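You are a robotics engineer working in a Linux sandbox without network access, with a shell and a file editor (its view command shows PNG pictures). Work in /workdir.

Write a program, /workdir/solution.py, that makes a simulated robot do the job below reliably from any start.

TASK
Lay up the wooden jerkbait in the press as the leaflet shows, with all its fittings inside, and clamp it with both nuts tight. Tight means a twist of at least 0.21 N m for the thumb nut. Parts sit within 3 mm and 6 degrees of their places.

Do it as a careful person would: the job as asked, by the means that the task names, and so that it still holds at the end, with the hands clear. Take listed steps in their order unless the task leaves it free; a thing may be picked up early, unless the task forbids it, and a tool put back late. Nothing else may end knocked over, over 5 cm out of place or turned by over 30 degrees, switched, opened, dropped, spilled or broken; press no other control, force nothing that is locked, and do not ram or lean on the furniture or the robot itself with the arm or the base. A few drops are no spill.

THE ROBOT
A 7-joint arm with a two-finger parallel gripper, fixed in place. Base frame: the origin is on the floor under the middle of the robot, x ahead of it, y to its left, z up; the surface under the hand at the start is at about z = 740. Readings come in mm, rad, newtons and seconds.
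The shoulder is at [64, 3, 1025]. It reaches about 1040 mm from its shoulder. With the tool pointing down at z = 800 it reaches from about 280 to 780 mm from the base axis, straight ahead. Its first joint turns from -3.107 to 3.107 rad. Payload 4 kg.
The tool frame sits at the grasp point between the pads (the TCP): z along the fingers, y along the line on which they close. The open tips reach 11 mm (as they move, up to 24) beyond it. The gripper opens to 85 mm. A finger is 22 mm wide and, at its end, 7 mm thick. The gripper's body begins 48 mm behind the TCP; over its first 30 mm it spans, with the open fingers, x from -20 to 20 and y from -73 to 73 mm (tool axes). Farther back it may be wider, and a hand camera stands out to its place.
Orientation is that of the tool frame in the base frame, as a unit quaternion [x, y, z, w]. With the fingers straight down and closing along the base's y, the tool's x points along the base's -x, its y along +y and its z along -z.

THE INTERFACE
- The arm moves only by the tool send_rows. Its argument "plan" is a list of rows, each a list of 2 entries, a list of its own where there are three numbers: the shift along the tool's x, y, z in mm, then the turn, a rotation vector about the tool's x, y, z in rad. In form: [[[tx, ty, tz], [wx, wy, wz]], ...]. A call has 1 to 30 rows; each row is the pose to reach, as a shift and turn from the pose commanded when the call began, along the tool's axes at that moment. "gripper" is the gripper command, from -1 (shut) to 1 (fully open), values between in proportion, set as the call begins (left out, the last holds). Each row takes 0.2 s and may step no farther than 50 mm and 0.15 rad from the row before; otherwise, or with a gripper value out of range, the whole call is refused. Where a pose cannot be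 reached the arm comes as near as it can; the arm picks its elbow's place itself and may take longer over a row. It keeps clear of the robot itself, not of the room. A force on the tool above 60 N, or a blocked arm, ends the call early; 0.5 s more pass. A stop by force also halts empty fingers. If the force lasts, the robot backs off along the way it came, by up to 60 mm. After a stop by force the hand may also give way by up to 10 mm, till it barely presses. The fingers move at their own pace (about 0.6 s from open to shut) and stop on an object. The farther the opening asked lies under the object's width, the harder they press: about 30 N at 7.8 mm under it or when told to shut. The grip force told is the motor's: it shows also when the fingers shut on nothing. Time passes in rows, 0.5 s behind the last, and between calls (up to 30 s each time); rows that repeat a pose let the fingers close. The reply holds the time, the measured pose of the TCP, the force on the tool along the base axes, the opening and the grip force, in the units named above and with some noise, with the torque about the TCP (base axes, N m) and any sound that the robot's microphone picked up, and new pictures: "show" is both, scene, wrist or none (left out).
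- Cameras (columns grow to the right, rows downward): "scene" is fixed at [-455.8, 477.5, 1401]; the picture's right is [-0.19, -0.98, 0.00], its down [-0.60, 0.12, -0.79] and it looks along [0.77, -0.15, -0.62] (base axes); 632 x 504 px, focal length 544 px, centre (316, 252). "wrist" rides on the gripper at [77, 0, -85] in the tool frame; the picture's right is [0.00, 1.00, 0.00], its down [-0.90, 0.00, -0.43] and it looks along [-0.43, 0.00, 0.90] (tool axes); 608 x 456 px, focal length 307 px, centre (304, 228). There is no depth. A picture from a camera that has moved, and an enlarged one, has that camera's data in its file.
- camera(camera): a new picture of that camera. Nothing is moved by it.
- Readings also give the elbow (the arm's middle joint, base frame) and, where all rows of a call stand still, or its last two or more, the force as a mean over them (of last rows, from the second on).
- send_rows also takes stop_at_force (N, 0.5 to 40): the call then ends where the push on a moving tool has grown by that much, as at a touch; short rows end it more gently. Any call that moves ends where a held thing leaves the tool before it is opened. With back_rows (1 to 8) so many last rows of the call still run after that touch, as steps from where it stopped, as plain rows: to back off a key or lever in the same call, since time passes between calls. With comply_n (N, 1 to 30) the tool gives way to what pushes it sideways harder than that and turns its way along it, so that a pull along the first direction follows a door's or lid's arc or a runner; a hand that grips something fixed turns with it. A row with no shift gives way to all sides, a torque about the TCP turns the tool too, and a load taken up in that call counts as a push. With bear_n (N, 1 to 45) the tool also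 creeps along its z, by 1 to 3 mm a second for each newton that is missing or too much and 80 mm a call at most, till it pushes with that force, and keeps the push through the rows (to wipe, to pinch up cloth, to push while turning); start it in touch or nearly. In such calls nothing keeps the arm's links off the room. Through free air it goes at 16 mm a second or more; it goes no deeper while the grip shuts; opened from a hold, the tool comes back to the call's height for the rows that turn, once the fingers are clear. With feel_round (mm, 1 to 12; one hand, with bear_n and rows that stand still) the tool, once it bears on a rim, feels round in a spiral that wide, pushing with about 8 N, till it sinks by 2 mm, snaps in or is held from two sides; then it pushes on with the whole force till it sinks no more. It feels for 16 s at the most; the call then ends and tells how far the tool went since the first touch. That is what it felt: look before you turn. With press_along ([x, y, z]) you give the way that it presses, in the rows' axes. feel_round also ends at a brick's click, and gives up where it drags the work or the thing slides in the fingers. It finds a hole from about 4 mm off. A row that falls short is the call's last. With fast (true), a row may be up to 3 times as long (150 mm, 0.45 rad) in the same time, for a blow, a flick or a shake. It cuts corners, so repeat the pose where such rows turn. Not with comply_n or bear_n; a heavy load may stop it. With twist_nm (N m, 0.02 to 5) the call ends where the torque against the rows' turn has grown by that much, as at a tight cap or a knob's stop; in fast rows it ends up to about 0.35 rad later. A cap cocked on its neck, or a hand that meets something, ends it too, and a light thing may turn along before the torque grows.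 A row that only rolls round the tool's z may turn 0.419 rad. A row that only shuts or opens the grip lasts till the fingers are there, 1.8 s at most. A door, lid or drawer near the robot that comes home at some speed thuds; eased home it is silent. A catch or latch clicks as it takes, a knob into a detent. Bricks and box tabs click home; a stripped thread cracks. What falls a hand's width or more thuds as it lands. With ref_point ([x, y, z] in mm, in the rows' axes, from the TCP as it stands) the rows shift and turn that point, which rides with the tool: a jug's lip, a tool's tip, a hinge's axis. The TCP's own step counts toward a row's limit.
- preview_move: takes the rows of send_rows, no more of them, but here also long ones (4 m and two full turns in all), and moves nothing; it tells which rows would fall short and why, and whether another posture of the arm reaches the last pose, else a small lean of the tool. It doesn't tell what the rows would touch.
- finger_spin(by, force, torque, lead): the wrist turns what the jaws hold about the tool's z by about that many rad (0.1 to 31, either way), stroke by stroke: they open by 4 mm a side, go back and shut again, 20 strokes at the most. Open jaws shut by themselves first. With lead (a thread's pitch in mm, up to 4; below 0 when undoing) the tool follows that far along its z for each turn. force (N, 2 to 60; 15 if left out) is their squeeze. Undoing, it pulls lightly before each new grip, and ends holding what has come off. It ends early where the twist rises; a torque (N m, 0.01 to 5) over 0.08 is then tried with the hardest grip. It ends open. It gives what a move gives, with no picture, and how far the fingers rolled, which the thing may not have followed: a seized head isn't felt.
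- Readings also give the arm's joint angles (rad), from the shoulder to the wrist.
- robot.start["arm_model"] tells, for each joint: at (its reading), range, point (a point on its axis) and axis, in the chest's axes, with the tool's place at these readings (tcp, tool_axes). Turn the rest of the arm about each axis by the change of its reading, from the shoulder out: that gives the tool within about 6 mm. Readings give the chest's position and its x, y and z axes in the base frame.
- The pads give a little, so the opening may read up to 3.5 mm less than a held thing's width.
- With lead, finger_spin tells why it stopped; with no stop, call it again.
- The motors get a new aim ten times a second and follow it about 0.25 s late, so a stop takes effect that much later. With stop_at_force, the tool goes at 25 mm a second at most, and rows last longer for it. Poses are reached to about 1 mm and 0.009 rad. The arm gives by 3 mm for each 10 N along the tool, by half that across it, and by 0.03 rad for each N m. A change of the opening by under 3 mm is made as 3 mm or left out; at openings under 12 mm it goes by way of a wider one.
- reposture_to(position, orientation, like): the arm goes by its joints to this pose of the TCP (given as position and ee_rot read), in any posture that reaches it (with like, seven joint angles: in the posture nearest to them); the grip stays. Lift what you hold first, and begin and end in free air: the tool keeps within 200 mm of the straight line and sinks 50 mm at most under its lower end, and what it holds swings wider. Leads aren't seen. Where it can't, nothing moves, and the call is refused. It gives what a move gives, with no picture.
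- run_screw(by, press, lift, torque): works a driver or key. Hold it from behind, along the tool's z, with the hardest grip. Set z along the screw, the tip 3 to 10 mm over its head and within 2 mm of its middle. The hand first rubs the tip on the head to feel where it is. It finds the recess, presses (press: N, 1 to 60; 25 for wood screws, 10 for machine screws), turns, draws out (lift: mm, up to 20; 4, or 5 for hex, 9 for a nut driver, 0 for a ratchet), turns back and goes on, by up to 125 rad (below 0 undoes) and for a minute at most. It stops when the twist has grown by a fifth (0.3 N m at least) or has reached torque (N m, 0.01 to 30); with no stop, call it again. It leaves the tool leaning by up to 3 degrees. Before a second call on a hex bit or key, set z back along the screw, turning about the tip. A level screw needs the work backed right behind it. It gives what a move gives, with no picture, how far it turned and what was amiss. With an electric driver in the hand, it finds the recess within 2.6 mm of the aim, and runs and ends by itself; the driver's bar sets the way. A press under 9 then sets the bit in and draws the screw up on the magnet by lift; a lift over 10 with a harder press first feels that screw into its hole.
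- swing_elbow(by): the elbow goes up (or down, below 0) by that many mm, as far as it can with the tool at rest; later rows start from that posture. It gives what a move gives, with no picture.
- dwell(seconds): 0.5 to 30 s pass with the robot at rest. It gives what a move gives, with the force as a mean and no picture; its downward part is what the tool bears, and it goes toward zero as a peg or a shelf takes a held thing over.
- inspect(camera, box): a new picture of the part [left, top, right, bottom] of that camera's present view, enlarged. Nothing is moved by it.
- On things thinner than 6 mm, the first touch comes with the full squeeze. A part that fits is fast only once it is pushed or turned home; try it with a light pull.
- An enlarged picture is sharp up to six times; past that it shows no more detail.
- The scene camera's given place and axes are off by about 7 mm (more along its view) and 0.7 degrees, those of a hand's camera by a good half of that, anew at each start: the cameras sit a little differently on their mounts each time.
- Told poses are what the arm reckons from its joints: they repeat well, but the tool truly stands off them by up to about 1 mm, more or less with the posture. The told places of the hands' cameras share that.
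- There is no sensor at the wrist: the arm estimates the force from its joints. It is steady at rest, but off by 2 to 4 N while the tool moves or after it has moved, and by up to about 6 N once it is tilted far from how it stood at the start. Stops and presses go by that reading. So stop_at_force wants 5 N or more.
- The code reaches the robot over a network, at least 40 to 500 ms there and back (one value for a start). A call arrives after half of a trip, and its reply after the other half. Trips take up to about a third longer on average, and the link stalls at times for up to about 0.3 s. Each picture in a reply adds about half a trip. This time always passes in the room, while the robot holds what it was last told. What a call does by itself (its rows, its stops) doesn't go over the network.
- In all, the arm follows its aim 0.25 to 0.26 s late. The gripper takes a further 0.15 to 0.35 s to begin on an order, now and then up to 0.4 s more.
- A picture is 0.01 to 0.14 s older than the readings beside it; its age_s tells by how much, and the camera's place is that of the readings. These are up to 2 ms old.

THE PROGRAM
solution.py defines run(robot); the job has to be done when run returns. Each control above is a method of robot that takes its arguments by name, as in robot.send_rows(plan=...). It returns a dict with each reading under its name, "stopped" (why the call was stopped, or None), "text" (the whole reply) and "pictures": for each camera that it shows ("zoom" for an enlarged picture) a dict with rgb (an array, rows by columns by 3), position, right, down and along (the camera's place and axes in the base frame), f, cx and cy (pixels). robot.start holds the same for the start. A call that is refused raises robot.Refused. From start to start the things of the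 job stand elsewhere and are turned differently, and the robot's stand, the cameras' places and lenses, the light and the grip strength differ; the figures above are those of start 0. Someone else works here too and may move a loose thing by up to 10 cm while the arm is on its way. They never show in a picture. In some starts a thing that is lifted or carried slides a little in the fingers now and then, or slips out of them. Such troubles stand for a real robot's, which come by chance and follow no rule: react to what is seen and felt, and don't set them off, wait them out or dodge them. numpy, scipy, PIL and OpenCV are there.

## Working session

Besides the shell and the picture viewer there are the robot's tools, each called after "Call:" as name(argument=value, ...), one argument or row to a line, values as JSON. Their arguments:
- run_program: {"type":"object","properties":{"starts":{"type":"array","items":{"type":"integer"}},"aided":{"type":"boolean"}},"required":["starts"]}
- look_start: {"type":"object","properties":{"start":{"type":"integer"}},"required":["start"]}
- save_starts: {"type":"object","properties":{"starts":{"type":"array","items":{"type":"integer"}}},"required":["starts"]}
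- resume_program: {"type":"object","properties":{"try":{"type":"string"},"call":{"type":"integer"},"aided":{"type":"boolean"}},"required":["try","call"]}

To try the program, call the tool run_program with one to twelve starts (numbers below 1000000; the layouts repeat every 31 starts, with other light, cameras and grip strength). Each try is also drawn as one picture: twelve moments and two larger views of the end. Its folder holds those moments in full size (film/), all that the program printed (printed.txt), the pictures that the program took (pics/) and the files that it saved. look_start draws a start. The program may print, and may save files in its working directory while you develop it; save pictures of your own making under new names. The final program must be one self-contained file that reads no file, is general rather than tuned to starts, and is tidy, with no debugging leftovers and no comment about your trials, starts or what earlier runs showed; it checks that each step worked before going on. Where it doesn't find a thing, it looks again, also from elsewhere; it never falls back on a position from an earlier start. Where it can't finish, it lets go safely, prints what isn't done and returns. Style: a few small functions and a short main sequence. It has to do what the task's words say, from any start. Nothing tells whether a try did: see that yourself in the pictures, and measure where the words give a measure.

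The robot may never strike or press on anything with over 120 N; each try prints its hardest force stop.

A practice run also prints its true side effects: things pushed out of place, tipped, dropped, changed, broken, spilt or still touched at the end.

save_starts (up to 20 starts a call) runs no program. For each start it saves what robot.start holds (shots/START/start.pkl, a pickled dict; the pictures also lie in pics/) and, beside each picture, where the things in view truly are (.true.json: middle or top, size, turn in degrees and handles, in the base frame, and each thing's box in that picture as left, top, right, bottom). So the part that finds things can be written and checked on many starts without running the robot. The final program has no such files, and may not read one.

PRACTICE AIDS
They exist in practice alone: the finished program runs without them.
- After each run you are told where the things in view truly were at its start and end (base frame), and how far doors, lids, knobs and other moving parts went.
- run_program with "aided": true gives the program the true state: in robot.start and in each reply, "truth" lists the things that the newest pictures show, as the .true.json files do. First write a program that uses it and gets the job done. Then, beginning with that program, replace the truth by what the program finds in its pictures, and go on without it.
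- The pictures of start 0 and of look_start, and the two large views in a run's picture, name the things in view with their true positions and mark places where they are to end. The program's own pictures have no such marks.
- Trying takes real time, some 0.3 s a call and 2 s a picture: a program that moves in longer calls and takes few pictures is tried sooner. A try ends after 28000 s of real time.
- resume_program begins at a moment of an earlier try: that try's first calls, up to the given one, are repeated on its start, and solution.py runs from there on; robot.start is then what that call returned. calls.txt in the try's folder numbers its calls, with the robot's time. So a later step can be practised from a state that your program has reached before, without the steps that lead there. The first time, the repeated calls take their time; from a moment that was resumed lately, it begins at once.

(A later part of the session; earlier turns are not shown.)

```bash
cd /workdir && cat src/c_vision.py src/d_arm.py
```

```text
# ---------------------------------------------------------------- seeing

MOUNT = pose((77, 0, -85)) @ pitched(-np.radians(25.45)) @ at(yaw=np.pi / 2)


def tip_depth(width):
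    """How far the finger tips reach beyond the TCP at this opening."""
    return np.sqrt(57.15 ** 2 - (width / 2 - 5.83) ** 2) - 33.1


def hand_boxes(width):
    """The hand as boxes (low corner, high corner) in the tool frame, on the side of +y."""
    y, tip = width / 2, tip_depth(width)
    return np.array([[(-11, y, tip - 12), (11, y + 6.6, tip)],
                     [(-11, y, tip - 38), (11, y + 13, tip - 12)],
                     [(-19, max(y - 4, 0), tip - 54), (19, y + 19, tip - 41)],
                     [(-19, max(y - 16, 0), -48), (19, y + 35, tip - 52)],
                     [(-20, 0, -78), (20, 73, -48)],
                     [(-48, 0, -310), (48, 48, -78)],
                     [(45, 0, -120), (102, 48, -72)]])


def corners(box):
    return np.array(list(itertools.product(*box.T)))


def edge_field(image, blur=0.7):
    """Colour gradients as complex numbers with the angle doubled, and their noise level."""
    smooth = cv2.GaussianBlur(np.sqrt(image.astype(np.float32) + 4), (0, 0), blur)
    gradient = cv2.Sobel(smooth, -1, 1, 0) + 1j * cv2.Sobel(smooth, -1, 0, 1)
    field = (gradient.astype(np.complex64) ** 2).sum(2)
    return field, max(6 * float(np.median(abs(field[::3, ::3]))), 0.1)


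def blurred(field, sigma):
    return cv2.GaussianBlur(field.real, (0, 0), sigma) + 1j * cv2.GaussianBlur(field.imag, (0, 0), sigma)


def sample(image, uv):
    """Bilinear look-up at pixel places given as complex numbers."""
    uv = np.atleast_2d(uv)
    return cv2.remap(image, uv.real.astype(np.float32), uv.imag.astype(np.float32), cv2.INTER_LINEAR)


class View:
    """One picture with its camera pose, its edges and the part of it that nothing hides."""

    def __init__(self, picture, camera):
        self.rgb, self.f = picture["rgb"], picture["f"]
        self.centre = complex(picture["cx"] - 0.5, picture["cy"] - 0.5)
        self.camera, self.inverse = camera, inv(camera)
        field, self.noise = edge_field(self.rgb)
        self.field = np.dstack([field.real, field.imag])
        self.free = np.zeros(field.shape, np.uint8)
        self.free[2:-2, 2:-2] = 1

    def project(self, points):
        p = apply(self.inverse, points)
        return self.centre + self.f * (p[..., 0] + 1j * p[..., 1]) / np.maximum(p[..., 2], 10)

    def hull(self, points):
        uv = self.project(points)
        return cv2.convexHull(np.c_[uv.real, uv.imag].round().astype(np.int32))

    def hide(self, points):
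        outline = self.hull(points)
        cv2.fillConvexPoly(self.free, outline, 0)
        cv2.polylines(self.free, [outline], True, 0, 5)

    def contour(self, edges, T):
        """The edge points that show: place in the part, pixel, normal, and its change with the place."""
        to_camera = self.inverse @ T
        sight = inv(to_camera)[:3, 3] - edges[:, :3]
        front_a, front_b = (sight * edges[:, 6:9]).sum(1) > 0, (sight * edges[:, 9:12]).sum(1) > 0
        edges = edges[np.where(edges[:, 12] > 0, front_a | front_b, front_a ^ front_b)]
        uv = self.project(apply(T, edges[:, :3]))
        shown = sample(self.free, uv)[0] > 0 if len(uv) else []
        edges, uv = edges[shown], uv[shown]
        normal = 1j * (self.project(apply(T, edges[:, :3] + 0.1 * edges[:, 3:6])) - uv)
        normal /= abs(normal) + 1e-12
        ray = (uv - self.centre) / self.f
        slope = np.c_[normal.real, normal.imag, -(normal * ray.conj()).real]
        slope *= self.f / np.maximum(apply(to_camera, edges[:, :3])[:, 2:], 10)
        return edges[:, :3], uv, normal, slope @ to_camera[:3, :3]

    def nearest_edges(self, uv, normal, sigma):
        """For each point, how far along its normal a matching edge lies, and how sure that is."""
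        steps = np.arange(-np.ceil(2.5 * sigma) - 1, np.ceil(2.5 * sigma) + 1.5, 0.5 if sigma < 3 else 1.0)
        line = uv[:, None] + normal[:, None] * steps
        field = sample(self.field, line).view(np.complex64)[..., 0]
        power = np.maximum(2 * (field * normal[:, None].conj() ** 2).real - abs(field), 0) * sample(self.free, line)
        height = np.sqrt(power)
        before, here, after = height[:, :-2], height[:, 1:-1], height[:, 2:]
        peak = (here > before) & (here >= after)
        shift = 0.5 * (before - after) / np.minimum(before - 2 * here + after, -1e-9)
        offset = steps[1:-1] + np.where(peak, shift, 0) * (steps[1] - steps[0])
        weight = peak * here ** 2 / (here ** 2 + self.noise) * np.exp(-0.5 * (offset / sigma) ** 2)
        pull = weight * here ** 0.5
        return (pull * offset).sum(1) / (pull.sum(1) + 1e-9), weight.max(1)

    def shows(self, points):
        return sample(self.free, self.project(points)).any()

    def colour(self, points):
        """The median colour within the outline of these points."""
        mask = cv2.fillConvexPoly(np.zeros_like(self.free), self.hull(points), 1) & self.free
        return np.median(self.rgb[mask > 0], axis=0) + 3.0 if mask.sum() > 8 else None


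def matches(views, edges, T, tolerance):
    """Per view: the model's visible points, their slopes, normals, edge offsets, weights and the tolerance in px."""
    for view in views:
        points, uv, normal, slope = view.contour(getattr(view, "edges", edges), T)
        if len(points) >= 4:
            sigma = np.hypot(tolerance * np.median(norm(slope, axis=1)), 0.6)
            yield (points, slope, normal, *view.nearest_edges(uv, normal, sigma), sigma)


def support(views, edges, T, tolerance=0.3):
    """How well the pictures bear out the model (0 to 1); edges of every direction have to be there."""
    found, total = np.zeros((2, 3))
    for _, _, normal, _, weight, _ in matches(views, edges, T, tolerance):
        sector = (abs(np.angle(normal ** 2 * (normal ** 2).sum().conj())) * 0.95).astype(int)
        found += np.bincount(sector, weight, 3)
        total += np.bincount(sector, minlength=3)
    if not total.any():
        return 0.0
    return np.exp(np.average(np.log(found / (total + 5) + 0.05), weights=np.sqrt(total))) - 0.05


def fit(views, edges, guess, slack, coarse=3.0, fine=0.25):
    """Move the model onto the pictures' edges; slack is how far each of its six freedoms may be off."""
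    prior = np.diag(1 / np.array(slack, float) ** 2)
    T, moved = guess, np.zeros(6)
    for tolerance in np.geomspace(coarse, fine, 7).repeat(2):
        stiffness, pull = prior.copy(), -prior @ moved
        for points, slope, _, offset, weight, sigma in matches(views, edges, T, tolerance):
            rows = np.c_[slope, np.cross(points, slope)]
            weighted = rows.T * weight / (3 * sigma ** 2)
            stiffness += weighted @ rows
            pull += weighted @ offset
        step = np.linalg.solve(stiffness, pull)
        T, moved = T @ pose(step[:3], step[3:]), moved + step
    return T


def plan_view(views, centre, size, cell, z):
    """The edges of all views, laid on the level plane at height z."""
    steps = (np.arange(size) - size // 2) * cell
    grid = np.dstack([*np.meshgrid(centre[0] + steps, centre[1] + steps), np.full((size, size), z)])
    total, count = np.zeros((size, size), np.complex64), np.zeros((size, size), np.float32)
    for view in views:
        x, y, w, h = 8 * np.array(cv2.boundingRect(sample(view.free, view.project(grid[::8, ::8]))))
        if w and h:
            patch = np.s_[max(y - 8, 0):y + h, max(x - 8, 0):x + w]
            uv = view.project(grid[patch])
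            seen = cv2.erode(sample(view.free, uv), np.ones((3, 3), np.uint8))
            pixels = cell * view.f / (view.camera[2, 3] - z)
            field, _ = edge_field(sample(cv2.GaussianBlur(view.rgb, (0, 0), 0.4 * pixels), uv), 0.5)
            total[patch] += seen * field / (cv2.GaussianBlur(abs(field), (0, 0), 1.5) + 2 * view.noise)
            count[patch] += seen
    return blurred(total / (count + 0.5), 0.8)


class Area:
    """A square piece of the table as some views show it, to be searched for parts."""

    def __init__(self, views, centre, reach, cell):
        self.views, self.centre, self.cell = views, centre[:2], cell
        self.size, self.spectra = fft.next_fast_len(int(2 * reach / cell)), {}

    def match(self, z, places, normals):
        kernel = np.zeros_like(self.spectra[z])
        np.add.at(kernel, (places.imag.round().astype(int), places.real.round().astype(int)), normals ** 2 / len(places))
        return np.maximum(fft.ifft2(self.spectra[z] * fft.fft2(kernel).conj()).real, 0)

    def candidates(self, edges, rest, yaws, count):
        """The poses at which the plan of a part that rests like this matches best."""
        points, facing = apply(rest, edges[:, :3]), edges[:, 6:12].reshape(-1, 2, 3) @ rest[2, :3] > 1e-3
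        shown = np.where(edges[:, 12] > 0, facing.any(1), facing[:, 0] ^ facing[:, 1])
        z = 4 * round(np.median(points[shown, 2]) / 4)
        if z not in self.spectra:
            self.spectra[z] = fft.fft2(plan_view(self.views, self.centre, self.size, self.cell, z))
        place = (points[shown] @ (1, 1j, 0)) / self.cell
        normal = 1j * (edges[shown, 3:6] @ rest[:3, :3].T @ (1, 1j, 0))
        lengthwise = (normal ** 2 * (normal ** 2).sum().conj()).real > 0.7 * abs((normal ** 2).sum())
        best, best_yaw = np.zeros((2, self.size, self.size), np.float32)
        for yaw in yaws:
            turn = np.exp(1j * yaw)
            score = np.prod([self.match(z, place[group] * turn, normal[group] * turn)
                             for group in (lengthwise, ~lengthwise) if group.any()], axis=0)
            best_yaw[score > best] = yaw
            best = np.maximum(best, score)
        rows, columns = np.nonzero((best > 0) & (best == cv2.dilate(best, np.ones((7, 7), np.uint8))))
        places = self.centre + (np.c_[columns, rows] - self.size // 2) * self.cell
        return [at(*places[k], 0, best_yaw[rows[k], columns[k]]) @ rest
                for k in np.argsort(-best[rows, columns])[:count]]


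def finger_edges(width):
    """The edges of both finger pads that the wrist camera sees."""
    y, tip = width / 2 + 0.08, tip_depth(width)
    lines = [((11, y + 6.55, tip - 12), (11, y + 6.55, tip - 6)), ((11, y + 1.54, tip - 35), (11, y + 1.54, tip - 7)),
             ((11, y + 2.2, tip - 37.56), (11, y + 6.2, tip - 37.56)), ((-11, y, tip - 25), (-11, y, tip - 7)),
             ((10.23, y + 1, tip - 2.34), (10.23, y + 6, tip - 2.34)), ((6, y, tip), (-6, y, tip))]
    runs = [np.linspace(a, b, 11) * (1, side, 1) for a, b in lines for side in (-1, 1)]
    return np.vstack([edge_rows(run[:-1], run[1:], -UP, -UP, True) for run in runs])


# ---------------------------------------------------------------- the arm

def reachable(T):
    """Whether the arm, elbow up, gets to this tool pose with some room in its joints."""
    wrist = T[:3, 3] - 309.5 * T[:3, 2] - SHOULDER
    span = norm(wrist)
    if not 260 < span < 727 or abs(to_polar(T)[3]) > 2.85:
        return False
    out = (420.8 ** 2 - 314.3 ** 2 + span ** 2) / (2 * span)
    elbow = out * unit(wrist) + np.sqrt(420.8 ** 2 - out ** 2) * unit(UP - unit(wrist) * wrist[2] / span)
    return unit(wrist - elbow) @ T[:3, 2] > np.cos(1.98)


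def path(start, goal, step=45.0):
    """Poses from start to goal, round the robot, turning the way that the wrist allows."""
    a, b = to_polar(start), to_polar(goal)
    b[0] = a[0] + wrap(b[0] - a[0])
    d = b - a
    length = norm([d[0] * max(a[1], b[1]), d[1], d[2]])
    turn = abs(d[0] + d[3]) + norm(d[4:]) + abs(d[3]) * max(norm(a[4:]), norm(b[4:]))
    count = int(max(np.ceil(length / step), np.ceil(turn / 0.135), 1))
    return [from_polar(*(a + d * k / count)) for k in range(1, count + 1)]


class Arm:
    """Moves the tool and takes pictures; keeps track of the pose last commanded."""

    SCATTER = np.diag([0.3, 0.3, 0.3, 0.003, 0.003, 0.003]) ** 2

    def __init__(self, robot):
        self.robot, self.mount = robot, MOUNT
        self.lens = robot.start["pictures"]["wrist"]
        self.read(robot.start)
        self.forget_aim()

    def read(self, reply):
        self.reply, self.width = reply, max(reply["grip_width"], 0.0)
        self.tool = pose(reply["position"], Rotation.from_quat(reply["ee_rot"]).as_rotvec())

    def forget_aim(self):
        self.aim, self.doubt = self.tool.copy(), 100 * self.SCATTER

    def update_aim(self, aim, in_free_air):
        """The tool lands scattered round the commanded pose: a Kalman filter finds that pose again."""
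        carry = np.eye(6)
        carry[:3, 3:] = np.cross(np.eye(3), aim[:3, 3] - self.aim[:3, 3]).T
        self.aim, self.doubt = aim, carry @ self.doubt @ carry.T + 0.01 * self.SCATTER
        error = np.r_[self.tool[:3, 3] - aim[:3, 3], turn_of(self.tool @ inv(aim))]
        if in_free_air and (norm(error[:3]) > 3 or norm(error[3:]) > 0.03):
            self.forget_aim()
        elif in_free_air:
            gain = self.doubt @ inv(self.doubt + self.SCATTER)
            fix = gain @ error
            self.aim = pose(aim[:3, 3] + fix[:3], turn_of(pose(turn=fix[3:]) @ aim))
            self.doubt -= gain @ self.doubt

    def follow(self, poses, **options):
        """Go through the poses; returns why the arm stopped early, if it did."""
        for first in range(0, len(poses), 20):
            leg = poses[first:first + 20]
            steps = [inv(self.aim) @ T for T in leg]
            plan = [[T[:3, 3].tolist(), turn_of(T).tolist()] for T in steps]
            self.read(self.robot.send_rows(plan=plan, **options))
            if self.reply["stopped"]:
                self.forget_aim()
                return self.reply["stopped"]
            self.update_aim(leg[-1], norm(plan[-1][0]) > 3 and not set(options) - {"gripper"})
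        return None

    def move(self, *goals, step=45.0, **options):
        poses = [self.aim]
        for goal in goals:
            poses += path(poses[-1], goal, step)
        return self.follow(poses[1:] + poses[-1:], **options)

    def grip(self, width):
        self.follow([self.aim], gripper=float(np.clip(width / 42.5 - 1, -1, 1)))
        return self.width

    def picture(self, box=None):
        if box is None:
            picture = self.robot.camera(camera="wrist")["pictures"]["wrist"]
        else:
            picture = self.robot.inspect(camera="wrist", box=[int(b) for b in box])["pictures"]["zoom"]
        axes = np.column_stack([picture[name] for name in ("right", "down", "along")])
        self.tool[:3, :3] = Rotation.from_matrix(axes @ MOUNT[:3, :3].T).as_matrix()
        return picture

    def box_round(self, points):
        """The part of the wrist picture that holds these points."""
        p = apply(inv(self.tool @ self.mount), points)
        uv = self.lens["f"] * p[:, :2] / np.maximum(p[:, 2:], 10) + (self.lens["cx"], self.lens["cy"])
        full = np.array(self.lens["rgb"].shape[1::-1])
        size = full * np.clip((np.ptp(uv, axis=0) / full).max(), 0.2, 1)
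        low = np.clip((uv.min(0) + uv.max(0) - size) / 2, 0, full - size)
        return np.r_[low, low + size].round()

    def look(self, box=None):
        view = View(self.picture(box), self.tool @ self.mount)
        for block, side in itertools.product(hand_boxes(self.width)[:5], (1, -1)):
            view.hide(apply(self.tool, corners(block) * (1, side, 1)))
        return view

    def look_in_tiles(self):
        height, width = self.lens["rgb"].shape[:2]
        return [self.look((x, y, x + width // 2, y + height // 2)) for x in (0, width // 2) for y in (0, height // 2)]

    def unwind(self):
        """Take up the plain posture: elbow up, tool down, camera outwards."""
        az, r, z = to_polar(self.tool)[:3]
        for goal in (from_polar(az, 430, max(z, 1020), heading) for heading in (0, 1.0, 2.0)):
            try:
                self.read(self.robot.reposture_to(
                    position=goal[:3, 3].tolist(), orientation=Rotation.from_matrix(goal[:3, :3]).as_quat().tolist(),
                    like=[az, 0.3, 0, 1.5, 0, 1.3, to_polar(goal)[3]]))
                return self.forget_aim()
            except self.robot.Refused:
                pass

    def calibrate(self):
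        """Find how the wrist camera sits on its mount from where it sees the finger pads."""
        views = []
        for width in (42, 64, 85):
            edges = finger_edges(self.grip(width))
            for side in (-1, 1):
                points = edges[edges[:, 1] * side > 0, :3]
                box = self.box_round(apply(self.tool, np.vstack([points - 6, points + 6])))
                views.append(View(self.picture(box), MOUNT))
                views[-1].edges = edges
        guesses = sorted((at(*shift) for shift in itertools.product(range(-8, 9, 2), repeat=3)),
                         key=lambda T: -support(views, None, T, 1.0))
        fits = [fit(views, None, T, (5, 5, 5, 0.01, 0.01, 0.01), 1.5, 0.05) for T in guesses[:6]]
        best = max(fits, key=lambda T: support(views, None, T, 0.15))
        self.mount = inv(best) @ MOUNT
        log("calibration", support(views, None, best, 0.15), best[:3, 3], turn_of(best) * 1000)
```

```bash
cd /workdir && cat src/e_parts.py src/f_job.py src/z_main.py; cat dev/build.sh dev/recorder.py
```

```text
# ---------------------------------------------------------------- the parts

def turns(count, span=2 * np.pi):
    return np.arange(count) * span / count


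class Part:
    """A thing on the table: its shape, how it may rest, how to hold it and where it belongs."""

    symmetric = False   # about its own z axis
    cell = 2.0          # mm, in the search for it
    slack = (8, 8, 5, 0.05, 0.08, 0.1)
    slide = (3, 0.3, 3, 0.005, 0.08, 0.005)
    tint = None         # log of red over green

    def __init__(self, name, edges, heights, width=0.0, holds=(), floor=0.0, host=None, seat=at(), entry=0.0):
        self.name, self.edges, self.points = name, edges, edges[:, :3]
        self.rests = [(at(z=TABLE + z), turns(180)) for z in heights]
        self.width = width      # between the fingers
        self.holds = holds      # points to aim the fingers at
        self.floor = floor      # how low the finger tips may go
        self.host, self.seat = host, seat
        self.entry = entry      # how far above its seat it starts to go in
        self.landmarks = host and host.edges
        self.pose, self.placed = None, False

    def seats(self):
        return [self.seat]

    def approaches(self):
        """Turns of the tool against the part, with a straight one first."""
        return [at(yaw=yaw) @ DOWN @ pitched(a) for yaw in (0, np.pi) for a in (0, 0.15, -0.15, 0.3, -0.3, 0.42, 0.52)]

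    def fits_directly(self, grasp):
        return True

    def showing(self):
        """The edges that can be seen once it is in place."""
        return self.edges


class Harness(Part):
    slide = (3, 0.3, 1, 0.3, 0.08, 0.005)

    def seats(self):
        return [rolled(-a) for a in np.arange(0, 0.6, 0.1)]

    def approaches(self):
        return [at(yaw=yaw) @ DOWN @ rolled(a) @ pitched(b)
                for yaw in (0, np.pi) for a in np.arange(-0.6, 0.61, 0.1) for b in (0, 0.15)]


class Bar(Part):
    def seats(self):
        return [self.seat, self.seat @ at(yaw=np.pi)]


class Round(Part):
    """A part that is the same all round, and may have fallen over."""

    symmetric, cell = True, 1.0
    slack = (4, 4, 4, 0.15, 0.15, 0.001)
    slide = (0.7, 0.3, 1.5, 0.005, 0.08, 0.001)

    def seats(self):
        return [self.seat @ at(yaw=yaw) for yaw in turns(24)]

    def approaches(self):
        uphill = np.arctan2(self.pose[2, 1], self.pose[2, 0])
        if tilt(self.pose) < 0.25:
            return [at(yaw=yaw) @ DOWN @ pitched(a) for yaw in turns(24) for a in (0, 0.12, 0.25, 0.4)]
        return [at(yaw=uphill + yaw) @ DOWN @ pitched(a) for yaw in (0, np.pi) for a in np.arange(-0.5, 1.15, 0.1)]


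class Peg(Round):
    def __init__(self, name, r, tint, host, hole):
        super().__init__(name, peg_edges(r), (), 2 * r, [(0, 0, 5)], 1.5, host, at(*hole[:2]), 10)
        self.tint, self.bottom = tint, -10
        self.rests = ([(at(z=TABLE + z + 10), [0]) for z in (0, 9, 15)]
                      + [(at(z=TABLE + z + r) @ pitched(np.pi / 2), turns(12, np.pi)) for z in (0, 9, 18, 32)]
                      + [(at(z=TABLE + z + 9) @ pitched(0.9), turns(16)) for z in (0, 9)])

    def fits_directly(self, grasp):
        return tilt(grasp) < 0.42

    def showing(self):
        return self.edges[self.points[:, 2] > 1]


class Nut(Round):
    def __init__(self, name, host, x):
        super().__init__(name, NUT_EDGES, (), 30.6, [(0, 0, 11)], 5.5, host, at(x, 0, 33), 8)
        self.tint, self.bottom, self.landmarks = 0.03, 0, PLATE_EDGES
        self.rests = ([(at(z=TABLE + z), [0]) for z in (0, 9, 15)]
                      + [(at(z=TABLE + z + 14) @ pitched(a) @ at(z=-9), turns(16)) for z in (0, 9) for a in (0.5, 1, 1.57)])

    def fits_directly(self, grasp):
        return tilt(grasp) < 0.06


def bill_of_parts():
    """The press, and the parts in the order of the leaflet."""
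    press = Part("press", PRESS_EDGES, [32])
    grooved = Part("grooved half", GROOVED_EDGES, [24], 53.6, [(x, 0, -5) for x in (-10, -25, 0)], -9.5, press, entry=6)
    harness = Harness("wire harness", HARNESS_EDGES, [22, 8], 2, [(x, 0, 0) for x in (2, -46, 50)], -2.2, grooved, entry=3)
    pegs = [Peg(name, hole[2] - gap, tint, grooved, hole) for (name, gap, tint), hole in zip(
        [("medium weight", 0.4, 0.08), ("large weight", 0.4, 0.08), ("small weight", 0.4, 0.1),
         ("rattle", 0.4, 1.2), ("head dowel", 0.3, 0.52), ("tail dowel", 0.3, 0.52)], HOLES)]
    plain = Part("plain half", PLAIN_EDGES, [7], 53.6, [(x, 0, 7) for x in (-5, 0, -10)], 2.5, grooved, entry=10)
    bar = Bar("clamp bar", BAR_EDGES, [13], 28, [(x, 0, 9) for x in (62, -62, 75, -75, 45, -45)], 3, press, at(z=17), 24)
    bar.landmarks = FRAME_EDGES
    nuts = [Nut(f"{end} nut", press, x) for end, x in zip(("head", "tail"), STUDS)]
    return press, [grooved, harness, *pegs, plain, bar, *nuts]


def likeness(part, views, T, tolerance=0.3, edges=None):
    """How much the pictures look like this part at this pose."""
    edges = part.edges if edges is None else edges
    score = support(views, edges, T, tolerance)
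    if part.tint is not None and score > 0.25:
        colours = [c for c in (view.colour(apply(T, (edges[:, :3] + edges[:, :3].mean(0)) / 2)) for view in views) if c is not None]
        red, green, _ = np.median(colours, axis=0) if colours else (1, 1, 1)
        score -= max(abs(np.log(red / green) - part.tint) - 0.1 - 0.15 * part.tint, 0)
    return score


def levelled(T):
    return pose(T[:3, 3], turn_of(pose(turn=np.cross(T[:3, 2], UP)) @ T))


def refine(part, views, guess, edges=None):
    """The best score and pose near the guess; the part lies level unless the pictures say otherwise."""
    edges = part.edges if edges is None else edges
    fits = [(0.0, fit(views, edges, guess, part.slack, coarse)) for coarse in (1.0, 2.5 * part.cell)]
    level = np.array(part.slack) * (1, 1, 1, 0.02, 0.02, 1)
    fits += [(0.04, fit(views, edges, levelled(T), level, 1.0)) for _, T in fits if T[2, 2] > 0.99]
    scored = [(likeness(part, views, T, edges=edges), bonus, T) for bonus, T in fits]
    score, _, T = max(scored, key=lambda entry: entry[0] + entry[1])
    return score, T


def sightings(part, area):
    """Fitted poses of the part within the area, each with its score."""
    guesses = [(T, [view for view in area.views if view.shows(apply(T, part.points[::7]))])
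               for rest, yaws in part.rests for T in area.candidates(part.edges, rest, yaws, 20)]
    guesses.sort(key=lambda guess: -likeness(part, guess[1], guess[0], part.cell))
    for T, views in guesses[:12 if part.symmetric else 6]:
        T = fit(views, part.edges, T, part.slack, 2 * part.cell)
        yield likeness(part, views, T, 0.25 * part.cell) * (1 if len(views) > 1 else 0.7), T


def clearance(tool, width, obstacles):
    """How far the hand stays from the nearest of these points."""
    points = apply(inv(tool), obstacles[norm(obstacles - tool[:3, 3], axis=1) < 330])
    points[:, 1] = abs(points[:, 1])
    boxes = hand_boxes(width)
    boxes[:2, 0, 1] = 0
    outside = np.maximum(boxes[:, :1] - points, points - boxes[:, 1:])
    return (norm(np.maximum(outside, 0), axis=2) + np.minimum(outside.max(2), 0)).min(initial=99)


def lowest_finger(tool, width):
    """The height of the lowest point of the finger tips, whose corners are rounded by 5 mm."""
    centres = [(x, y, tip_depth(width) - 5) for x in (-6, 6) for y in (-width / 2 - 5, width / 2 + 5)]
    return apply(tool, centres)[:, 2].min() - 5


def lowest_body(tool):
    return min(apply(tool, corners(box) * (1, side, 1))[:, 2].min() for box in hand_boxes(40)[3:] for side in (1, -1))


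def grasps(part):
    """Tool poses in the part's frame, each as deep as the part and what it lies on allow."""
    width = max(part.width - 1.6, 0)
    ground = apply(part.pose, part.points)[:, 2].min() if part.symmetric else TABLE
    for hold, turn in itertools.product(part.holds, part.approaches()):
        fallen = part.symmetric and tilt(turn) > 0.42
        grasp = at(*hold) @ turn @ at(-2.5 * fallen, 0, 8 - tip_depth(width))
        tool = part.pose @ grasp
        if isinstance(part, Harness):
            back = 8 + part.floor
        else:
            floor = part.bottom + 3 if fallen else part.floor
            back = max((floor - lowest_finger(grasp, width)) / -grasp[2, 2],
                       (ground + 0.7 - lowest_finger(tool, width)) / max(-tool[2, 2], 0.1))
        if tool[2, 2] < -0.4 and back < 7.5:
            yield grasp @ at(z=-back)


# ---------------------------------------------------------------- the job

FOUND = 0.45     # the least score that counts as seeing a part
HOVER = 75.0     # how far back the tool looks at its target
CARRY = TABLE + 150


class Bench:
    """The arm and all that it knows about the table."""

    def __init__(self, robot):
        self.arm = Arm(robot)
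        self.press, self.parts = bill_of_parts()
        self.leaflet = np.empty((0, 3))
        self.held = self.grasp = None
        eye = robot.start["pictures"]["scene"]
        self.middle = eye["position"] + eye["along"] * (TABLE - eye["position"][2]) / eye["along"][2]

    # ------------------------------------------------------------ finding

    def look_down_on(self, spots):
        """Sharp pictures of the table from above each (azimuth, radius)."""
        views = []
        for az, r in spots:
            self.travel(from_polar(az, np.clip(r - 90, 400, 610), TABLE + 275) @ pitched(0.5 if r > 640 else 0.42))
            views += self.arm.look_in_tiles()
        return views

    def sweep(self, shift=0.0):
        az = azimuth(self.middle) + shift
        return self.look_down_on([(az + turn, r) for turn, r in
                                  [(0.87, 660), (0.44, 620), (0, 580), (-0.38, 600), (-0.77, 580)]])

    def look_round(self, centre, spread):
        az, r = azimuth(centre), radius(centre)
        return self.look_down_on([(az - spread / r, r + spread), (az + spread / r, r + spread), (az, r - spread)])

    def search(self, parts, views, centre, reach):
        """Give each of the parts the best place among the views that no other part has."""
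        areas = {cell: Area(views, centre, reach + 100 * (cell > 1), cell) for cell in {part.cell for part in parts}}
        found = [(score, T, part) for part in parts for score, T in sightings(part, areas[part.cell])]
        for score, T, part in sorted(found, key=lambda entry: -entry[0]):
            if part.pose is None and score > FOUND and not self.taken(part, T):
                part.pose = T
                log("found", part.name, round(score, 2), T[:3, 3], tilt(T))

    def taken(self, part, T):
        return any(other.pose is not None and other.symmetric == part.symmetric and other is not self.press
                   and norm(other.pose[:3, 3] - T[:3, 3]) < 12 for other in self.parts if other.placed <= part.symmetric)

    def find(self, part, near):
        """Look for a part from above where it was, then farther round, then all over the table."""
        part.pose = None
        for look, centre, reach in [(lambda: self.look_round(near, 50), near, 200),
                                    (lambda: self.look_round(near, 130), near, 330),
                                    (lambda: self.sweep(0.15), self.middle, 520)]:
            self.search([part], look(), centre, reach)
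            if part.pose is not None:
                return
        raise Trouble(f"I can't find the {part.name}")

    def survey(self):
        views = self.sweep()
        self.search([self.press] + [part for part in self.parts if not part.symmetric], views, self.middle, 520)
        if self.press.pose is None:
            self.find(self.press, self.middle)
        self.find_leaflet(views)
        bar = next(part for part in self.parts if isinstance(part, Bar))
        if bar.pose is None:
            self.find(bar, self.middle)
        self.fittings = bar.pose[:3, 3] + 110 * unit(self.press.pose[:3, 3] - bar.pose[:3, 3])
        views = views[8:] + self.look_round(self.fittings, 60)
        self.search([part for part in self.parts if part.symmetric], views, self.fittings, 280)

    def find_leaflet(self, views):
        """The leaflet stands behind the press, and the hand has to stay off it."""
        az, r = azimuth(self.press.pose[:3, 3]), radius(self.press.pose[:3, 3])
        area = Area(views, from_polar(az, r + 200, 0)[:3, 3], 330, 2.0)
        guesses = area.candidates(LEAFLET_FOOT, at(z=TABLE), az - np.pi / 2 + np.arange(-0.7, 0.7, 0.015), 6)
        fits = [fit(views, LEAFLET_EDGES, T, (15, 10, 1, 0.001, 0.001, 0.05), 10) for T in guesses]
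        score, T = max(((support(views, LEAFLET_EDGES, T, 0.5), T) for T in fits), key=lambda pair: pair[0])
        log("leaflet", score, T[:3, 3])
        if score > FOUND:
            self.leaflet = apply(T, LEAFLET_SHEET)

    # ------------------------------------------------------------ planning

    def obstacles(self, but):
        return np.vstack([self.leaflet] + [apply(part.pose, part.points) for part in [self.press] + self.parts
                                           if part.pose is not None and part not in but])

    def cost(self, tool, width, obstacles):
        """How awkward it is to work at this tool pose; infinite if it can't be done."""
        if not all(reachable(T) for T in (tool, at(z=15) @ tool, tool @ at(z=-HOVER))) or lowest_body(tool) < TABLE + 20:
            return np.inf
        gap = clearance(tool, width, obstacles)
        if gap < 0.3:
            return np.inf
        heading = abs(to_polar(tool)[3])
        return 4 * tilt(tool) + 0.1 * heading + 2 * max(heading - 2.2, 0) + 6 / (gap + 1)

    def best_seat(self, part, grasp, seats):
        obstacles = self.obstacles([part, part.host]) if isinstance(part, Peg) else self.leaflet
        return min(((self.cost(seat @ grasp, part.width + 5, obstacles), seat) for seat in seats), key=lambda pair: pair[0])

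    def choose_grasp(self, part, refused):
        """The easiest grasp, counting how it will do at the press."""
        obstacles = self.obstacles([part])
        options = [(self.cost(part.pose @ grasp, self.opening(part), obstacles) + 0.01 * norm(grasp[:2, 3] - part.holds[0][:2])
                    + 3 * sum(norm(turn_of(inv(T) @ part.pose @ grasp)) < 0.4 for T in refused), grasp) for grasp in grasps(part)]
        options = sorted((option for option in options if option[0] < np.inf), key=lambda option: option[0])
        seats = [part.host.pose @ seat for seat in part.seats()]

        def total(option):
            cost, grasp = option
            if part.symmetric:
                return cost + 2 * tilt(grasp) + 3 * (not part.fits_directly(grasp))
            return cost + self.best_seat(part, grasp, seats)[0]

        best = min(options, key=total, default=None)
        if best is None or total(best) == np.inf:
            raise Trouble(f"I can't get at the {part.name}")
        return best[1]

    @staticmethod
    def opening(part):
        return max(part.width + (9 if part.symmetric else 12), 14)

    # ------------------------------------------------------------ moving

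    def travel(self, goal):
        """Up, across in a straight line over everything on the table, and down."""
        ends = []
        for T in (self.arm.aim, goal):
            up = at(z=max(CARRY - T[2, 3], 0)) @ T
            while not reachable(up) and radius(up[:3, 3]) > 450:
                up = from_polar(*(to_polar(up) - (0, 15, 0, 0, 0, 0)))
            ends.append(up)
        if norm(goal[:3, 3] - self.arm.aim[:3, 3]) < 170 and norm(turn_of(inv(goal) @ self.arm.aim)) < 0.3:
            ends = []
        stop = self.arm.move(*ends, goal)
        if stop:
            raise Trouble(stop)

    def watch(self, points, zoom=1.5):
        centre = points.mean(0)
        return self.arm.look(self.arm.box_round(np.vstack([centre + (points - centre) * zoom, centre - 18, centre + 18])))

    def watch_from_two_sides(self, tool, points, zoom=1.5):
        """Two pictures of these points, from either side of the way in to the tool pose."""
        stands = [tool @ at(x, y, -HOVER) for x, y in [(-15, 65), (-15, -65), (0, 0), (-75, 0), (0, 35), (0, -35)]]
        stands = [T for T in stands if reachable(T) and clearance(T, 85, self.leaflet) > 15] or [tool @ at(z=-HOVER)]
        pair = max(itertools.combinations_with_replacement(stands, 2), key=lambda pair: norm(pair[0] - pair[1]))
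        views = []
        for T in sorted(pair, key=lambda T: norm(T - self.arm.aim)):
            self.travel(T)
            views.append(self.watch(points, zoom))
            self.mask_load(views[-1])
        return views

    def mask_load(self, view):
        if self.held and not isinstance(self.held, Harness):
            centre = self.held.points.mean(0)
            body = self.held.points + 1.5 * unit(self.held.points - centre)
            view.hide(apply(self.arm.tool @ inv(self.grasp), body))

    def settle(self, part, views, edges=None):
        """Correct where a part is thought to be; False if the views don't show it there."""
        score, T = refine(part, views, part.pose, edges)
        log("  settle", part.name, round(score, 2), "shift", T[:3, 3] - part.pose[:3, 3], "at", T[:3, 3], "tilt", round(tilt(T), 3))
        if score > FOUND:
            part.pose = T
        return score > FOUND

    def lower(self, tool, force, step=1.5):
        """Go gently to the pose; returns how far short of it the tool was stopped."""
        stop = self.arm.move(tool, step=step, stop_at_force=force)
        short = (inv(self.arm.tool) @ tool)[2, 3]
        log("  lower", stop, "short", round(short, 2), self.arm.reply["force"])
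        return short if stop else 0.0

    # ------------------------------------------------------------ picking

    def pick(self, part, refused):
        arm = self.arm
        grasp = self.choose_grasp(part, refused)
        log("pick", part.name, to_polar(part.pose @ grasp), "grasp", grasp[:3, 3], tilt(grasp))
        arm.grip(self.opening(part) if part.symmetric else 85)
        views = self.watch_from_two_sides(part.pose @ grasp, apply(part.pose, part.points))
        if not self.settle(part, views):
            self.find(part, part.pose[:3, 3])
            return False
        top = apply(inv(grasp), part.points)
        above = tip_depth(part.width) - top[abs(top[:, 0]) < 25, 2].min() + 8
        arm.move(part.pose @ grasp @ at(z=-HOVER), part.pose @ grasp @ at(z=-above), gripper=self.opening(part) / 42.5 - 1)
        views.append(self.watch(apply(part.pose, part.points)))
        if likeness(part, views[-1:], part.pose, 1.0) < 0.25 or not self.settle(part, views):
            arm.move(arm.aim @ at(z=-HOVER))
            self.find(part, part.pose[:3, 3])
            return False
        tool = part.pose @ grasp
        arm.move(tool @ at(z=-above))
        if self.lower(tool, 8, 3) > 3:
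            refused.append(tool)
            arm.move(arm.aim @ at(z=-HOVER))
            return False
        self.held, self.grasp = part, inv(part.pose) @ arm.tool
        self.grasp[:3, 3] -= self.grasp[:3, 1] * (self.grasp[:3, 3] @ self.grasp[:3, 1])
        arm.grip(0)
        log("  width", arm.width, arm.reply["finger_force"])
        stop = arm.move(at(z=15) @ tool, at(z=15) @ tool @ at(z=-50), step=15)
        log("  lifted", stop, arm.width)
        return self.holds()

    def holds(self, view=None):
        """Check that the part is still between the fingers, and see how it sits there now."""
        part, arm = self.held, self.arm
        T = arm.tool @ inv(self.grasp)
        view = view or self.watch(apply(T, part.points))
        T = arm.tool @ inv(self.grasp)
        T = fit([view], part.edges, T, part.slide) if not part.symmetric else self.fit_round(view, part)
        score = likeness(part, [view], T)
        log("  in hand", round(score, 2), "width", arm.width, "moved", (inv(arm.tool) @ T)[:3, 3] - inv(self.grasp)[:3, 3],
            turn_of(inv(arm.tool) @ T @ self.grasp) * 1000)
        if abs(arm.width - (part.width - 1.5)) > 2.5:
            return False
        self.grasp = inv(T) @ arm.tool
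        return True

    def fit_round(self, view, part):
        spin = at(yaw=np.arctan2(self.grasp[1, 1], self.grasp[0, 1]) - np.pi / 2)
        T = self.arm.tool @ inv(self.grasp) @ spin
        return fit([view], part.edges, T, part.slide) @ inv(spin)

    def let_go(self):
        part, arm = self.held, self.arm
        part.pose = arm.tool @ inv(self.grasp)
        arm.grip(max(part.width + 5, 13))
        self.held = None
        arm.move(arm.aim @ at(z=-15), arm.aim @ at(z=-HOVER), step=15)

    # ------------------------------------------------------------ placing

    def place(self, part):
        arm, host = self.arm, part.host
        _, seat = self.best_seat(part, self.grasp, [host.pose @ seat for seat in part.seats()])
        seat = inv(host.pose) @ seat
        log("place", part.name, to_polar(host.pose @ seat @ self.grasp))

        def tool(height):
            return host.pose @ at(z=height) @ seat @ self.grasp

        target = apply(host.pose @ seat, part.points)
        views = self.watch_from_two_sides(tool(part.entry), target, 4 if part.symmetric else 1.5)
        if not self.settle(host, views, part.landmarks):
            raise Trouble("host moved")
        arm.move(tool(part.entry + HOVER), tool(part.entry + 8))
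        views.append(self.watch(np.vstack([target, apply(arm.tool @ inv(self.grasp), part.points)])))
        self.holds(views[-1])
        self.mask_load(views[-1])
        self.settle(host, views, part.landmarks)
        arm.move(tool(part.entry + 3))
        if isinstance(part, Harness):
            self.lower(tool(0.6 - lowest_finger(seat @ self.grasp, 0)), 6, 1)
        elif isinstance(part, Nut):
            self.lower(tool(0), 6, 1)
            return self.tighten(part)
        else:
            self.lower(tool(-0.5), 12)
        self.let_go()

    def tighten(self, nut):
        arm = self.arm
        for _ in range(3):
            arm.read(arm.robot.finger_spin(by=31, lead=1.25, torque=0.3))
            log(arm.reply["text"])
        arm.forget_aim()
        self.held = None
        arm.move(arm.aim @ at(z=-HOVER))

    def check(self, part):
        host = part.host
        seat = min((host.pose @ seat for seat in part.seats()), key=lambda T: norm(T - part.pose))
        part.pose = seat
        views = self.watch_from_two_sides(self.arm.aim @ at(z=HOVER), apply(seat, part.points), 3 if part.symmetric else 1.2)
        self.settle(host, views, part.landmarks)
        seat = min((host.pose @ seat for seat in part.seats()), key=lambda T: norm(T - part.pose))
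        self.settle(part, views, part.showing())
        error = inv(seat) @ part.pose
        log("CHECK", part.name, error[:3, 3], np.degrees(turn_of(error)))
        part.placed = True


def run(robot):
    bench = Bench(robot)
    bench.arm.unwind()
    bench.travel(from_polar(azimuth(bench.middle), 440, TABLE + 260))
    bench.arm.calibrate()
    bench.survey()
    for part in bench.parts:
        refused = []
        for attempt in range(3):
            if part.pose is None:
                bench.find(part, bench.fittings)
            if bench.pick(part, refused):
                break
            bench.held = None
        bench.place(part)
        bench.check(part)
#!/bin/bash
# build.sh [main file] : development build with recorder
cd /workdir; cat src/[a-y]_*.py ${1:-src/z_main.py} dev/recorder.py > solution.py; python3 -m py_compile solution.py


# ---- development recorder
import pickle as _pickle, traceback as _traceback, time as _time
class _Recorder:
    def __init__(self, robot):
        self._robot, self.Refused, self.start, self._f = robot, robot.Refused, robot.start, open("rec.pkl", "wb")
        self.n = 0
        _pickle.dump(robot.start, self._f)
    def __getattr__(self, name):
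        def call(**kw):
            self.n += 1
            try:
                r = getattr(self._robot, name)(**kw)
            except self.Refused as e:
                _pickle.dump((name, kw, str(e)), self._f); self._f.flush(); raise
            c = dict(r); c["pictures"] = {k: {a: b for a, b in p.items() if a != "rgb"} for k, p in (r.get("pictures") or {}).items()}
            _pickle.dump((name, kw, c), self._f); self._f.flush()
            return r
        return call
_run = run
def run(robot):
    global log
    rec = _Recorder(robot); f = open("log.txt", "w")
    def log(*a): print(f"[{rec.n}]", *a, file=f, flush=True)
    np.set_printoptions(suppress=True, precision=2, linewidth=200)
    try: _run(rec)
    except Exception: _traceback.print_exc(limit=-3); _traceback.print_exc(file=f); f.flush()
    print("calls", rec.n, "cpu", round(_time.process_time()))
```

```bash
cd /workdir && ls runs/015_start2 runs/015_start14 && cat runs/015_start2/log.txt | cut -c1-420 | tail -75
```

```text
runs/015_start14:
calls.txt
film
film.png
log.txt
pics
printed.txt
rec.pkl
solution.py

runs/015_start2:
calls.txt
film
film.png
log.txt
pics
printed.txt
rec.pkl
solution.py
[333]   lower stopped in row 4: the force on the tool changed by as much as was asked; the commanded pose now lies on the row's line, as far along as the tool got short 7.99 [-1.5, -0.4, 1.3]
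[334] clock: 477.9
position: [212.5, 290.6, 840.1]
ee_rot: [0.058, 0.998, -0.002, -0.011]
force: [1.0, 0.2, -1.5]
mean force: [1.01, 0.01, -1.41]
moment: [0.09, 0.35, -0.01]
grip_width: 44.0
finger_force: 0.0
joint angles: [1.929, 1.398, 1.965, 2.203, -1.182, 1.794, -2.908]
elbow: [-72.0, 393.9, 1092.1]
chest position: [-0.2, 0.1, 1024.8]
chest axes: [[1.0, 0.0, 0.0], [0.0, 1.0, 0.0], [0.0, 0.0, 1.0]]
fingers rolled: 10.332
strokes: 6
[335] clock: 516.8
position: [213.1, 289.9, 838.3]
ee_rot: [0.189, 0.982, 0.005, -0.012]
force: [-0.1, 3.8, 1.8]
moment: [-0.1, 0.14, 0.18]
grip_width: 29.6
finger_force: 23.5
joint angles: [1.847, 1.566, 2.128, 2.218, -1.211, 2.03, -3.07]
elbow: [-39.9, 409.1, 1022.1]
chest position: [-0.2, 0.2, 1024.8]
chest axes: [[1.0, 0.0, 0.0], [0.0, 1.0, -0.0001], [0.0, 0.0001, 1.0]]
fingers rolled: 0.017
strokes: 3
stopped: the arm has no room for the strokes
[336] clock: 551.2
position: [213.1, 290.0, 837.3]
ee_rot: [0.151, 0.988, 0.01, -0.015]
force: [-0.8, 0.7, 1.0]
moment: [-0.27, 0.0, 0.16]
grip_width: 30.0
finger_force: 24.2
joint angles: [1.909, 1.405, 1.97, 2.227, -1.203, 1.812, -3.058]
elbow: [-65.0, 396.9, 1088.1]
chest position: [-0.2, 0.1, 1024.8]
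chest axes: [[1.0, 0.0, 0.0], [0.0, 1.0, 0.0], [0.0, 0.0, 1.0]]
fingers rolled: 0.0
strokes: 3
stopped: the arm has no room for the strokes
[341]   settle press 0.15 shift [ 5.61  0.12 -2.95] at [335.69 357.05 769.81] tilt 0.0
[341]   settle head nut 0.14 shift [-0.3   0.12 -1.01] at [211.82 290.94 803.85] tilt 0.0
[341] CHECK head nut [-0.  0.  0.] [-0.  0. -0.]
[341] pick tail nut [  0.31 613.48 778.17  -0.03  -0.01  -0.02] grasp [ 0.    0.   28.89] 0.0
Traceback (most recent call last):
  File "solution.py", line 1057, in run
    try: _run(rec)
         ~~~~^^^^^
  File "solution.py", line 1026, in run
    if bench.pick(part, refused):
       ~~~~~~~~~~^^^^^^^^^^^^^^^
  File "solution.py", line 910, in pick
    views = self.watch_from_two_sides(part.pose @ grasp, apply(part.pose, part.points))
  File "solution.py", line 877, in watch_from_two_sides
    self.travel(T)
    ~~~~~~~~~~~^^^
  File "solution.py", line 862, in travel
    stop = self.arm.move(*ends, goal)
  File "solution.py", line 469, in move
    return self.follow(poses[1:] + poses[-1:], **options)
           ~~~~~~~~~~~^^^^^^^^^^^^^^^^^^^^^^^^^^^^^^^^^^^
  File "solution.py", line 458, in follow
    self.read(self.robot.send_rows(plan=plan, **options))
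              ~~~~~~~~~~~~~~~~~~~~^^^^^^^^^^^^^^^^^^^^^^
  File "solution.py", line 1044, in call
    r = getattr(self._robot, name)(**kw)
Refused: row 1 steps farther than a row can; nothing moved
```

```bash
cd /workdir && cat runs/015_start14/log.txt | cut -c1-600 | tail -100 | grep -v "^joint\|^elbow\|^chest\|^ee_rot\|^position"; cat dev/dv.py dev/replay.py
```

```text
mean force: [-1.15, -0.41, 0.65]
moment: [0.0, -0.33, 0.14]
grip_width: 42.0
finger_force: 0.0
fingers rolled: 15.533
strokes: 6
[335] clock: 594.2
force: [-0.6, -0.8, -1.4]
mean force: [-0.24, -0.86, -1.47]
moment: [0.11, -0.11, -0.08]
grip_width: 42.0
finger_force: 0.0
fingers rolled: 12.566
strokes: 5
[336] clock: 659.1
force: [-2.8, 0.2, 1.9]
mean force: [-2.86, 0.07, 1.76]
moment: [-0.01, -0.54, 0.1]
grip_width: 42.0
finger_force: 0.1
fingers rolled: 9.652
strokes: 6
stopped: the twist at the wrist rose to the torque asked for
[341]   settle press 0.38 shift [-0.48 -0.41  0.49] at [399.01 389.38 772.07] tilt 0.0
[341]   settle head nut 0.64 shift [-0.2   0.01  0.56] at [457.39 511.63 805.24] tilt 0.0
[341] CHECK head nut [0.03 0.2  0.56] [0.04 0.05 0.  ]
[341] pick tail nut [  0.23 662.24 778.06   0.06  -0.    -0.02] grasp [ 0.    0.   28.89] 0.0
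[346]   settle tail nut 0.64 shift [0.21 0.28 0.95] at [706.1  148.84 750.12] tilt 0.001
[348]   settle tail nut 0.59 shift [ 0.06 -0.07 -0.09] at [706.16 148.76 750.03] tilt 0.001
[350]   lower None short -0.72 [-0.9, -2.0, 0.7]
[351]   width 29.2 31.2
[352]   lifted None 29.2
[353]   in hand 0.47 width 29.2 moved [0.07 0.03 0.49] [ 0.53 -2.13  0.  ]
[353] place tail nut [  0.76 388.38 833.12   0.1   -0.    -0.  ]
[357]   settle press 0.63 shift [ 0.63 -0.28  0.61] at [400.12 389.5  772.18] tilt 0.001
[359]   in hand 0.15 width 29.2 moved [0.1  0.1  0.18] [0.72 6.6  0.  ]
[359]   settle press 0.6 shift [-0.05  0.02 -0.03] at [400.08 389.52 772.15] tilt 0.001
[361]   lower stopped in row 5: the force on the tool changed by as much as was asked; the commanded pose now lies on the row's line, as far along as the tool got short 8.11 [0.0, -1.2, 0.5]
[362] clock: 757.1
force: [-0.2, -1.8, -0.2]
mean force: [-0.2, -1.74, -0.23]
moment: [0.24, -0.02, -0.05]
grip_width: 44.0
finger_force: 0.1
fingers rolled: 16.581
strokes: 6
[363] clock: 816.8
force: [-0.3, 1.4, 1.4]
mean force: [-0.31, 1.27, 1.28]
moment: [-0.17, -0.09, 0.17]
grip_width: 42.0
finger_force: 0.0
fingers rolled: 12.566
strokes: 5
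[364] clock: 870.3
force: [-1.1, -0.6, 0.8]
mean force: [-1.0, -0.47, 0.95]
moment: [0.11, -0.27, 0.19]
grip_width: 42.4
finger_force: 0.0
fingers rolled: 8.308
strokes: 5
stopped: the twist at the wrist rose to the torque asked for
[369]   settle press 0.44 shift [-0.18  0.62  0.32] at [399.89 390.14 772.47] tilt 0.0
[369]   settle tail nut 0.74 shift [ 0.12  0.43 -0.05] at [341.77 268.23 805.01] tilt 0.0
[369] CHECK tail nut [ 0.41  0.19 -0.05] [ 0.03  0.03 -0.01]
import sys,glob,pickle,time,json,os
sys.path.insert(0,'/workdir/dev')
import numpy as np
np.set_printoptions(suppress=True,precision=2,linewidth=200)
def source(): return ''.join(open(f).read() for f in sorted(glob.glob('/workdir/src/[a-y]_*.py')))
exec(compile(source(),'lure','exec'),globals())
def load(p): return pickle.load(open(p+'.pkl','rb'))
def axes(pic):
    T=np.eye(4); T[:3,:3]=Rotation.from_matrix(np.c_[pic['right'],pic['down'],pic['along']]).as_matrix(); return T
def oldview(d,mount,width=None):
    tool=axes(d['pic'])@inv(MOUNT); tool[:3,3]=d['pos']; v=View(d['pic'],tool@mount)
    if width is not None:
        for b in hand_boxes(width)[:5]:
            for s in (1,-1): v.hide(apply(tool,corners(b)*(1,s,1)))
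    return v
def draw(v,items,scale=1,crop=None,mask=False,tol=.4):
    im=(255*(v.rgb/255.)**.75).astype(np.uint8)[...,::-1].copy()
    if mask: im[v.free==0]//=2; im[v.free==0,0]+=60
    o=0
    if crop is not None:
        c=v.project(crop[0]); w=crop[1]*v.f/norm(v.camera[:3,3]-crop[0]); scale=400/w; o=c-w/2*(1+1j)
        im=cv2.warpAffine(im,np.array([[scale,0,-o.real*scale],[0,scale,-o.imag*scale]]),(400,400),flags=cv2.INTER_CUBIC)
    elif scale!=1: im=cv2.warpAffine(im,np.array([[scale,0,0],[0,scale,0.]]),(int(im.shape[1]*scale),int(im.shape[0]*scale)),flags=cv2.INTER_CUBIC)
    for e,T in items:
        p,uv,n,sl=v.contour(e,T)
        if len(p)<1: continue
        off,w=v.nearest_edges(uv,n,np.hypot(tol*np.median(norm(sl,axis=1)),.6))
        for q,k in zip((uv-o)*scale,w): cv2.circle(im,(int(q.real*8),int(q.imag*8)),8,(0,int(255*k),int(255*(1-k))),-1,cv2.LINE_AA,3)
    return im
def sheet(ims,cols,name='/workdir/dev/t1.png'):
    h=max(i.shape[0] for i in ims); w=max(i.shape[1] for i in ims)
    ims=[cv2.copyMakeBorder(i,0,h-i.shape[0],0,w-i.shape[1],0) for i in ims]
    while len(ims)%cols: ims.append(ims[0]*0)
    cv2.imwrite(name,np.vstack([np.hstack(ims[i:i+cols]) for i in range(0,len(ims),cols)]))
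def desc(T): return f"{T[:3,3].round(1)} yaw {np.degrees(np.arctan2(T[1,0],T[0,0])):.2f} tilt {np.degrees(np.arccos(np.clip(T[2,2],-1,1))):.1f}"
def oldcal(s):
    vs=[]
    for n in ['g1_0','g1_1','g-0.5_0']:
        d=load(f'/workdir/runs/012_start{s}/{n}'); v=View(d['pic'],MOUNT); v.edges=finger_edges(d['extra'][0]); vs.append(v)
    G=[at(*g) for g in itertools.product(np.arange(-6,7,2.),repeat=3)]
    G.sort(key=lambda T:-support(vs,None,T,1.0))
    F=[fit(vs,None,T,(5,5,5,.01,.01,.01),1.5,.05) for T in G[:4]]; S=[support(vs,None,T,.15) for T in F]
    return F,S,vs
def records(run):
    d=f'/workdir/runs/{run}'; f=open(d+'/rec.pkl','rb'); start=pickle.load(f); R=[]
    files=sorted(p for p in glob.glob(d+'/pics/*.png') if not os.path.basename(p).startswith('000_')); 
    files.sort(key=lambda p:int(os.path.basename(p).split('_')[0])); k=0
    while True:
        try: r=pickle.load(f)
        except EOFError: break
        if isinstance(r[2],dict):
            for name in sorted(r[2]['pictures']): r[2]['pictures'][name]['file']=files[k]; k+=1
        R.append(r)
    return start,R
class Replay:
    class Refused(Exception): pass
    class End(BaseException): pass
    def __init__(s,run,stop=None): s.start,s.R=records(run); s.n=0; s.stop=stop or len(s.R)
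    def __getattr__(s,name):
        def call(**kw):
            if s.n>=s.stop: raise s.End('end')
            nm,k0,r=s.R[s.n]; s.n+=1
            if nm!=name: raise s.End(f'diverged at {s.n}: {nm} vs {name}')
            if isinstance(r,str): raise s.Refused(r)
            r=dict(r); r['pictures']={k:dict(p,rgb=cv2.imread(p['file'])[...,::-1].copy()) for k,p in r['pictures'].items()}
            return r
        return call
def truth_of(R):
    out=[]
    for r in R:
        if isinstance(r[2],dict):
            for t in r[2].get('truth') or []:
                if not any(o['name']==t['name'] and norm(np.subtract(o['centre'],t['centre']))<3 for o in out): out.append(t)
    return out
def views_of(run,first=0,last=10**9,mount=None):
    rp=Replay(run); arm=Arm(rp); arm.mount=mount if mount is not None else pickle.load(open(f'/workdir/runs/{run}/mount.pkl','rb')); out=[]
    for i,(nm,kw,r) in enumerate(rp.R[:last]):
        if isinstance(r,str): continue
        if nm in('inspect','camera'):
            if i+1>=first: rp.n=i; out.append(arm.look(kw.get('box'))); out[-1].call=i+1; out[-1].tool=arm.tool.copy(); out[-1].width=arm.width
        elif 'position' in r: arm.read(r)
    return out
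from dv import *
import dv
exec(open('/workdir/src/z_main.py').read(),dv.__dict__)
def replay(name,stop=None,first=0):
    rp=Replay(name,stop); dv.log=lambda *a: rp.n>=first and print(f'[{rp.n}]',*a)
    box={}; init=dv.Bench.__init__
    def grab(self,r): box['b']=self; init(self,r)
    dv.Bench.__init__=grab
    try: dv.run(rp)
    except rp.End as e: print(e)
    dv.Bench.__init__=init
    return box['b']
if __name__=='__main__':
    replay(sys.argv[1],None,int(sys.argv[2]) if len(sys.argv)>2 else 0)
```

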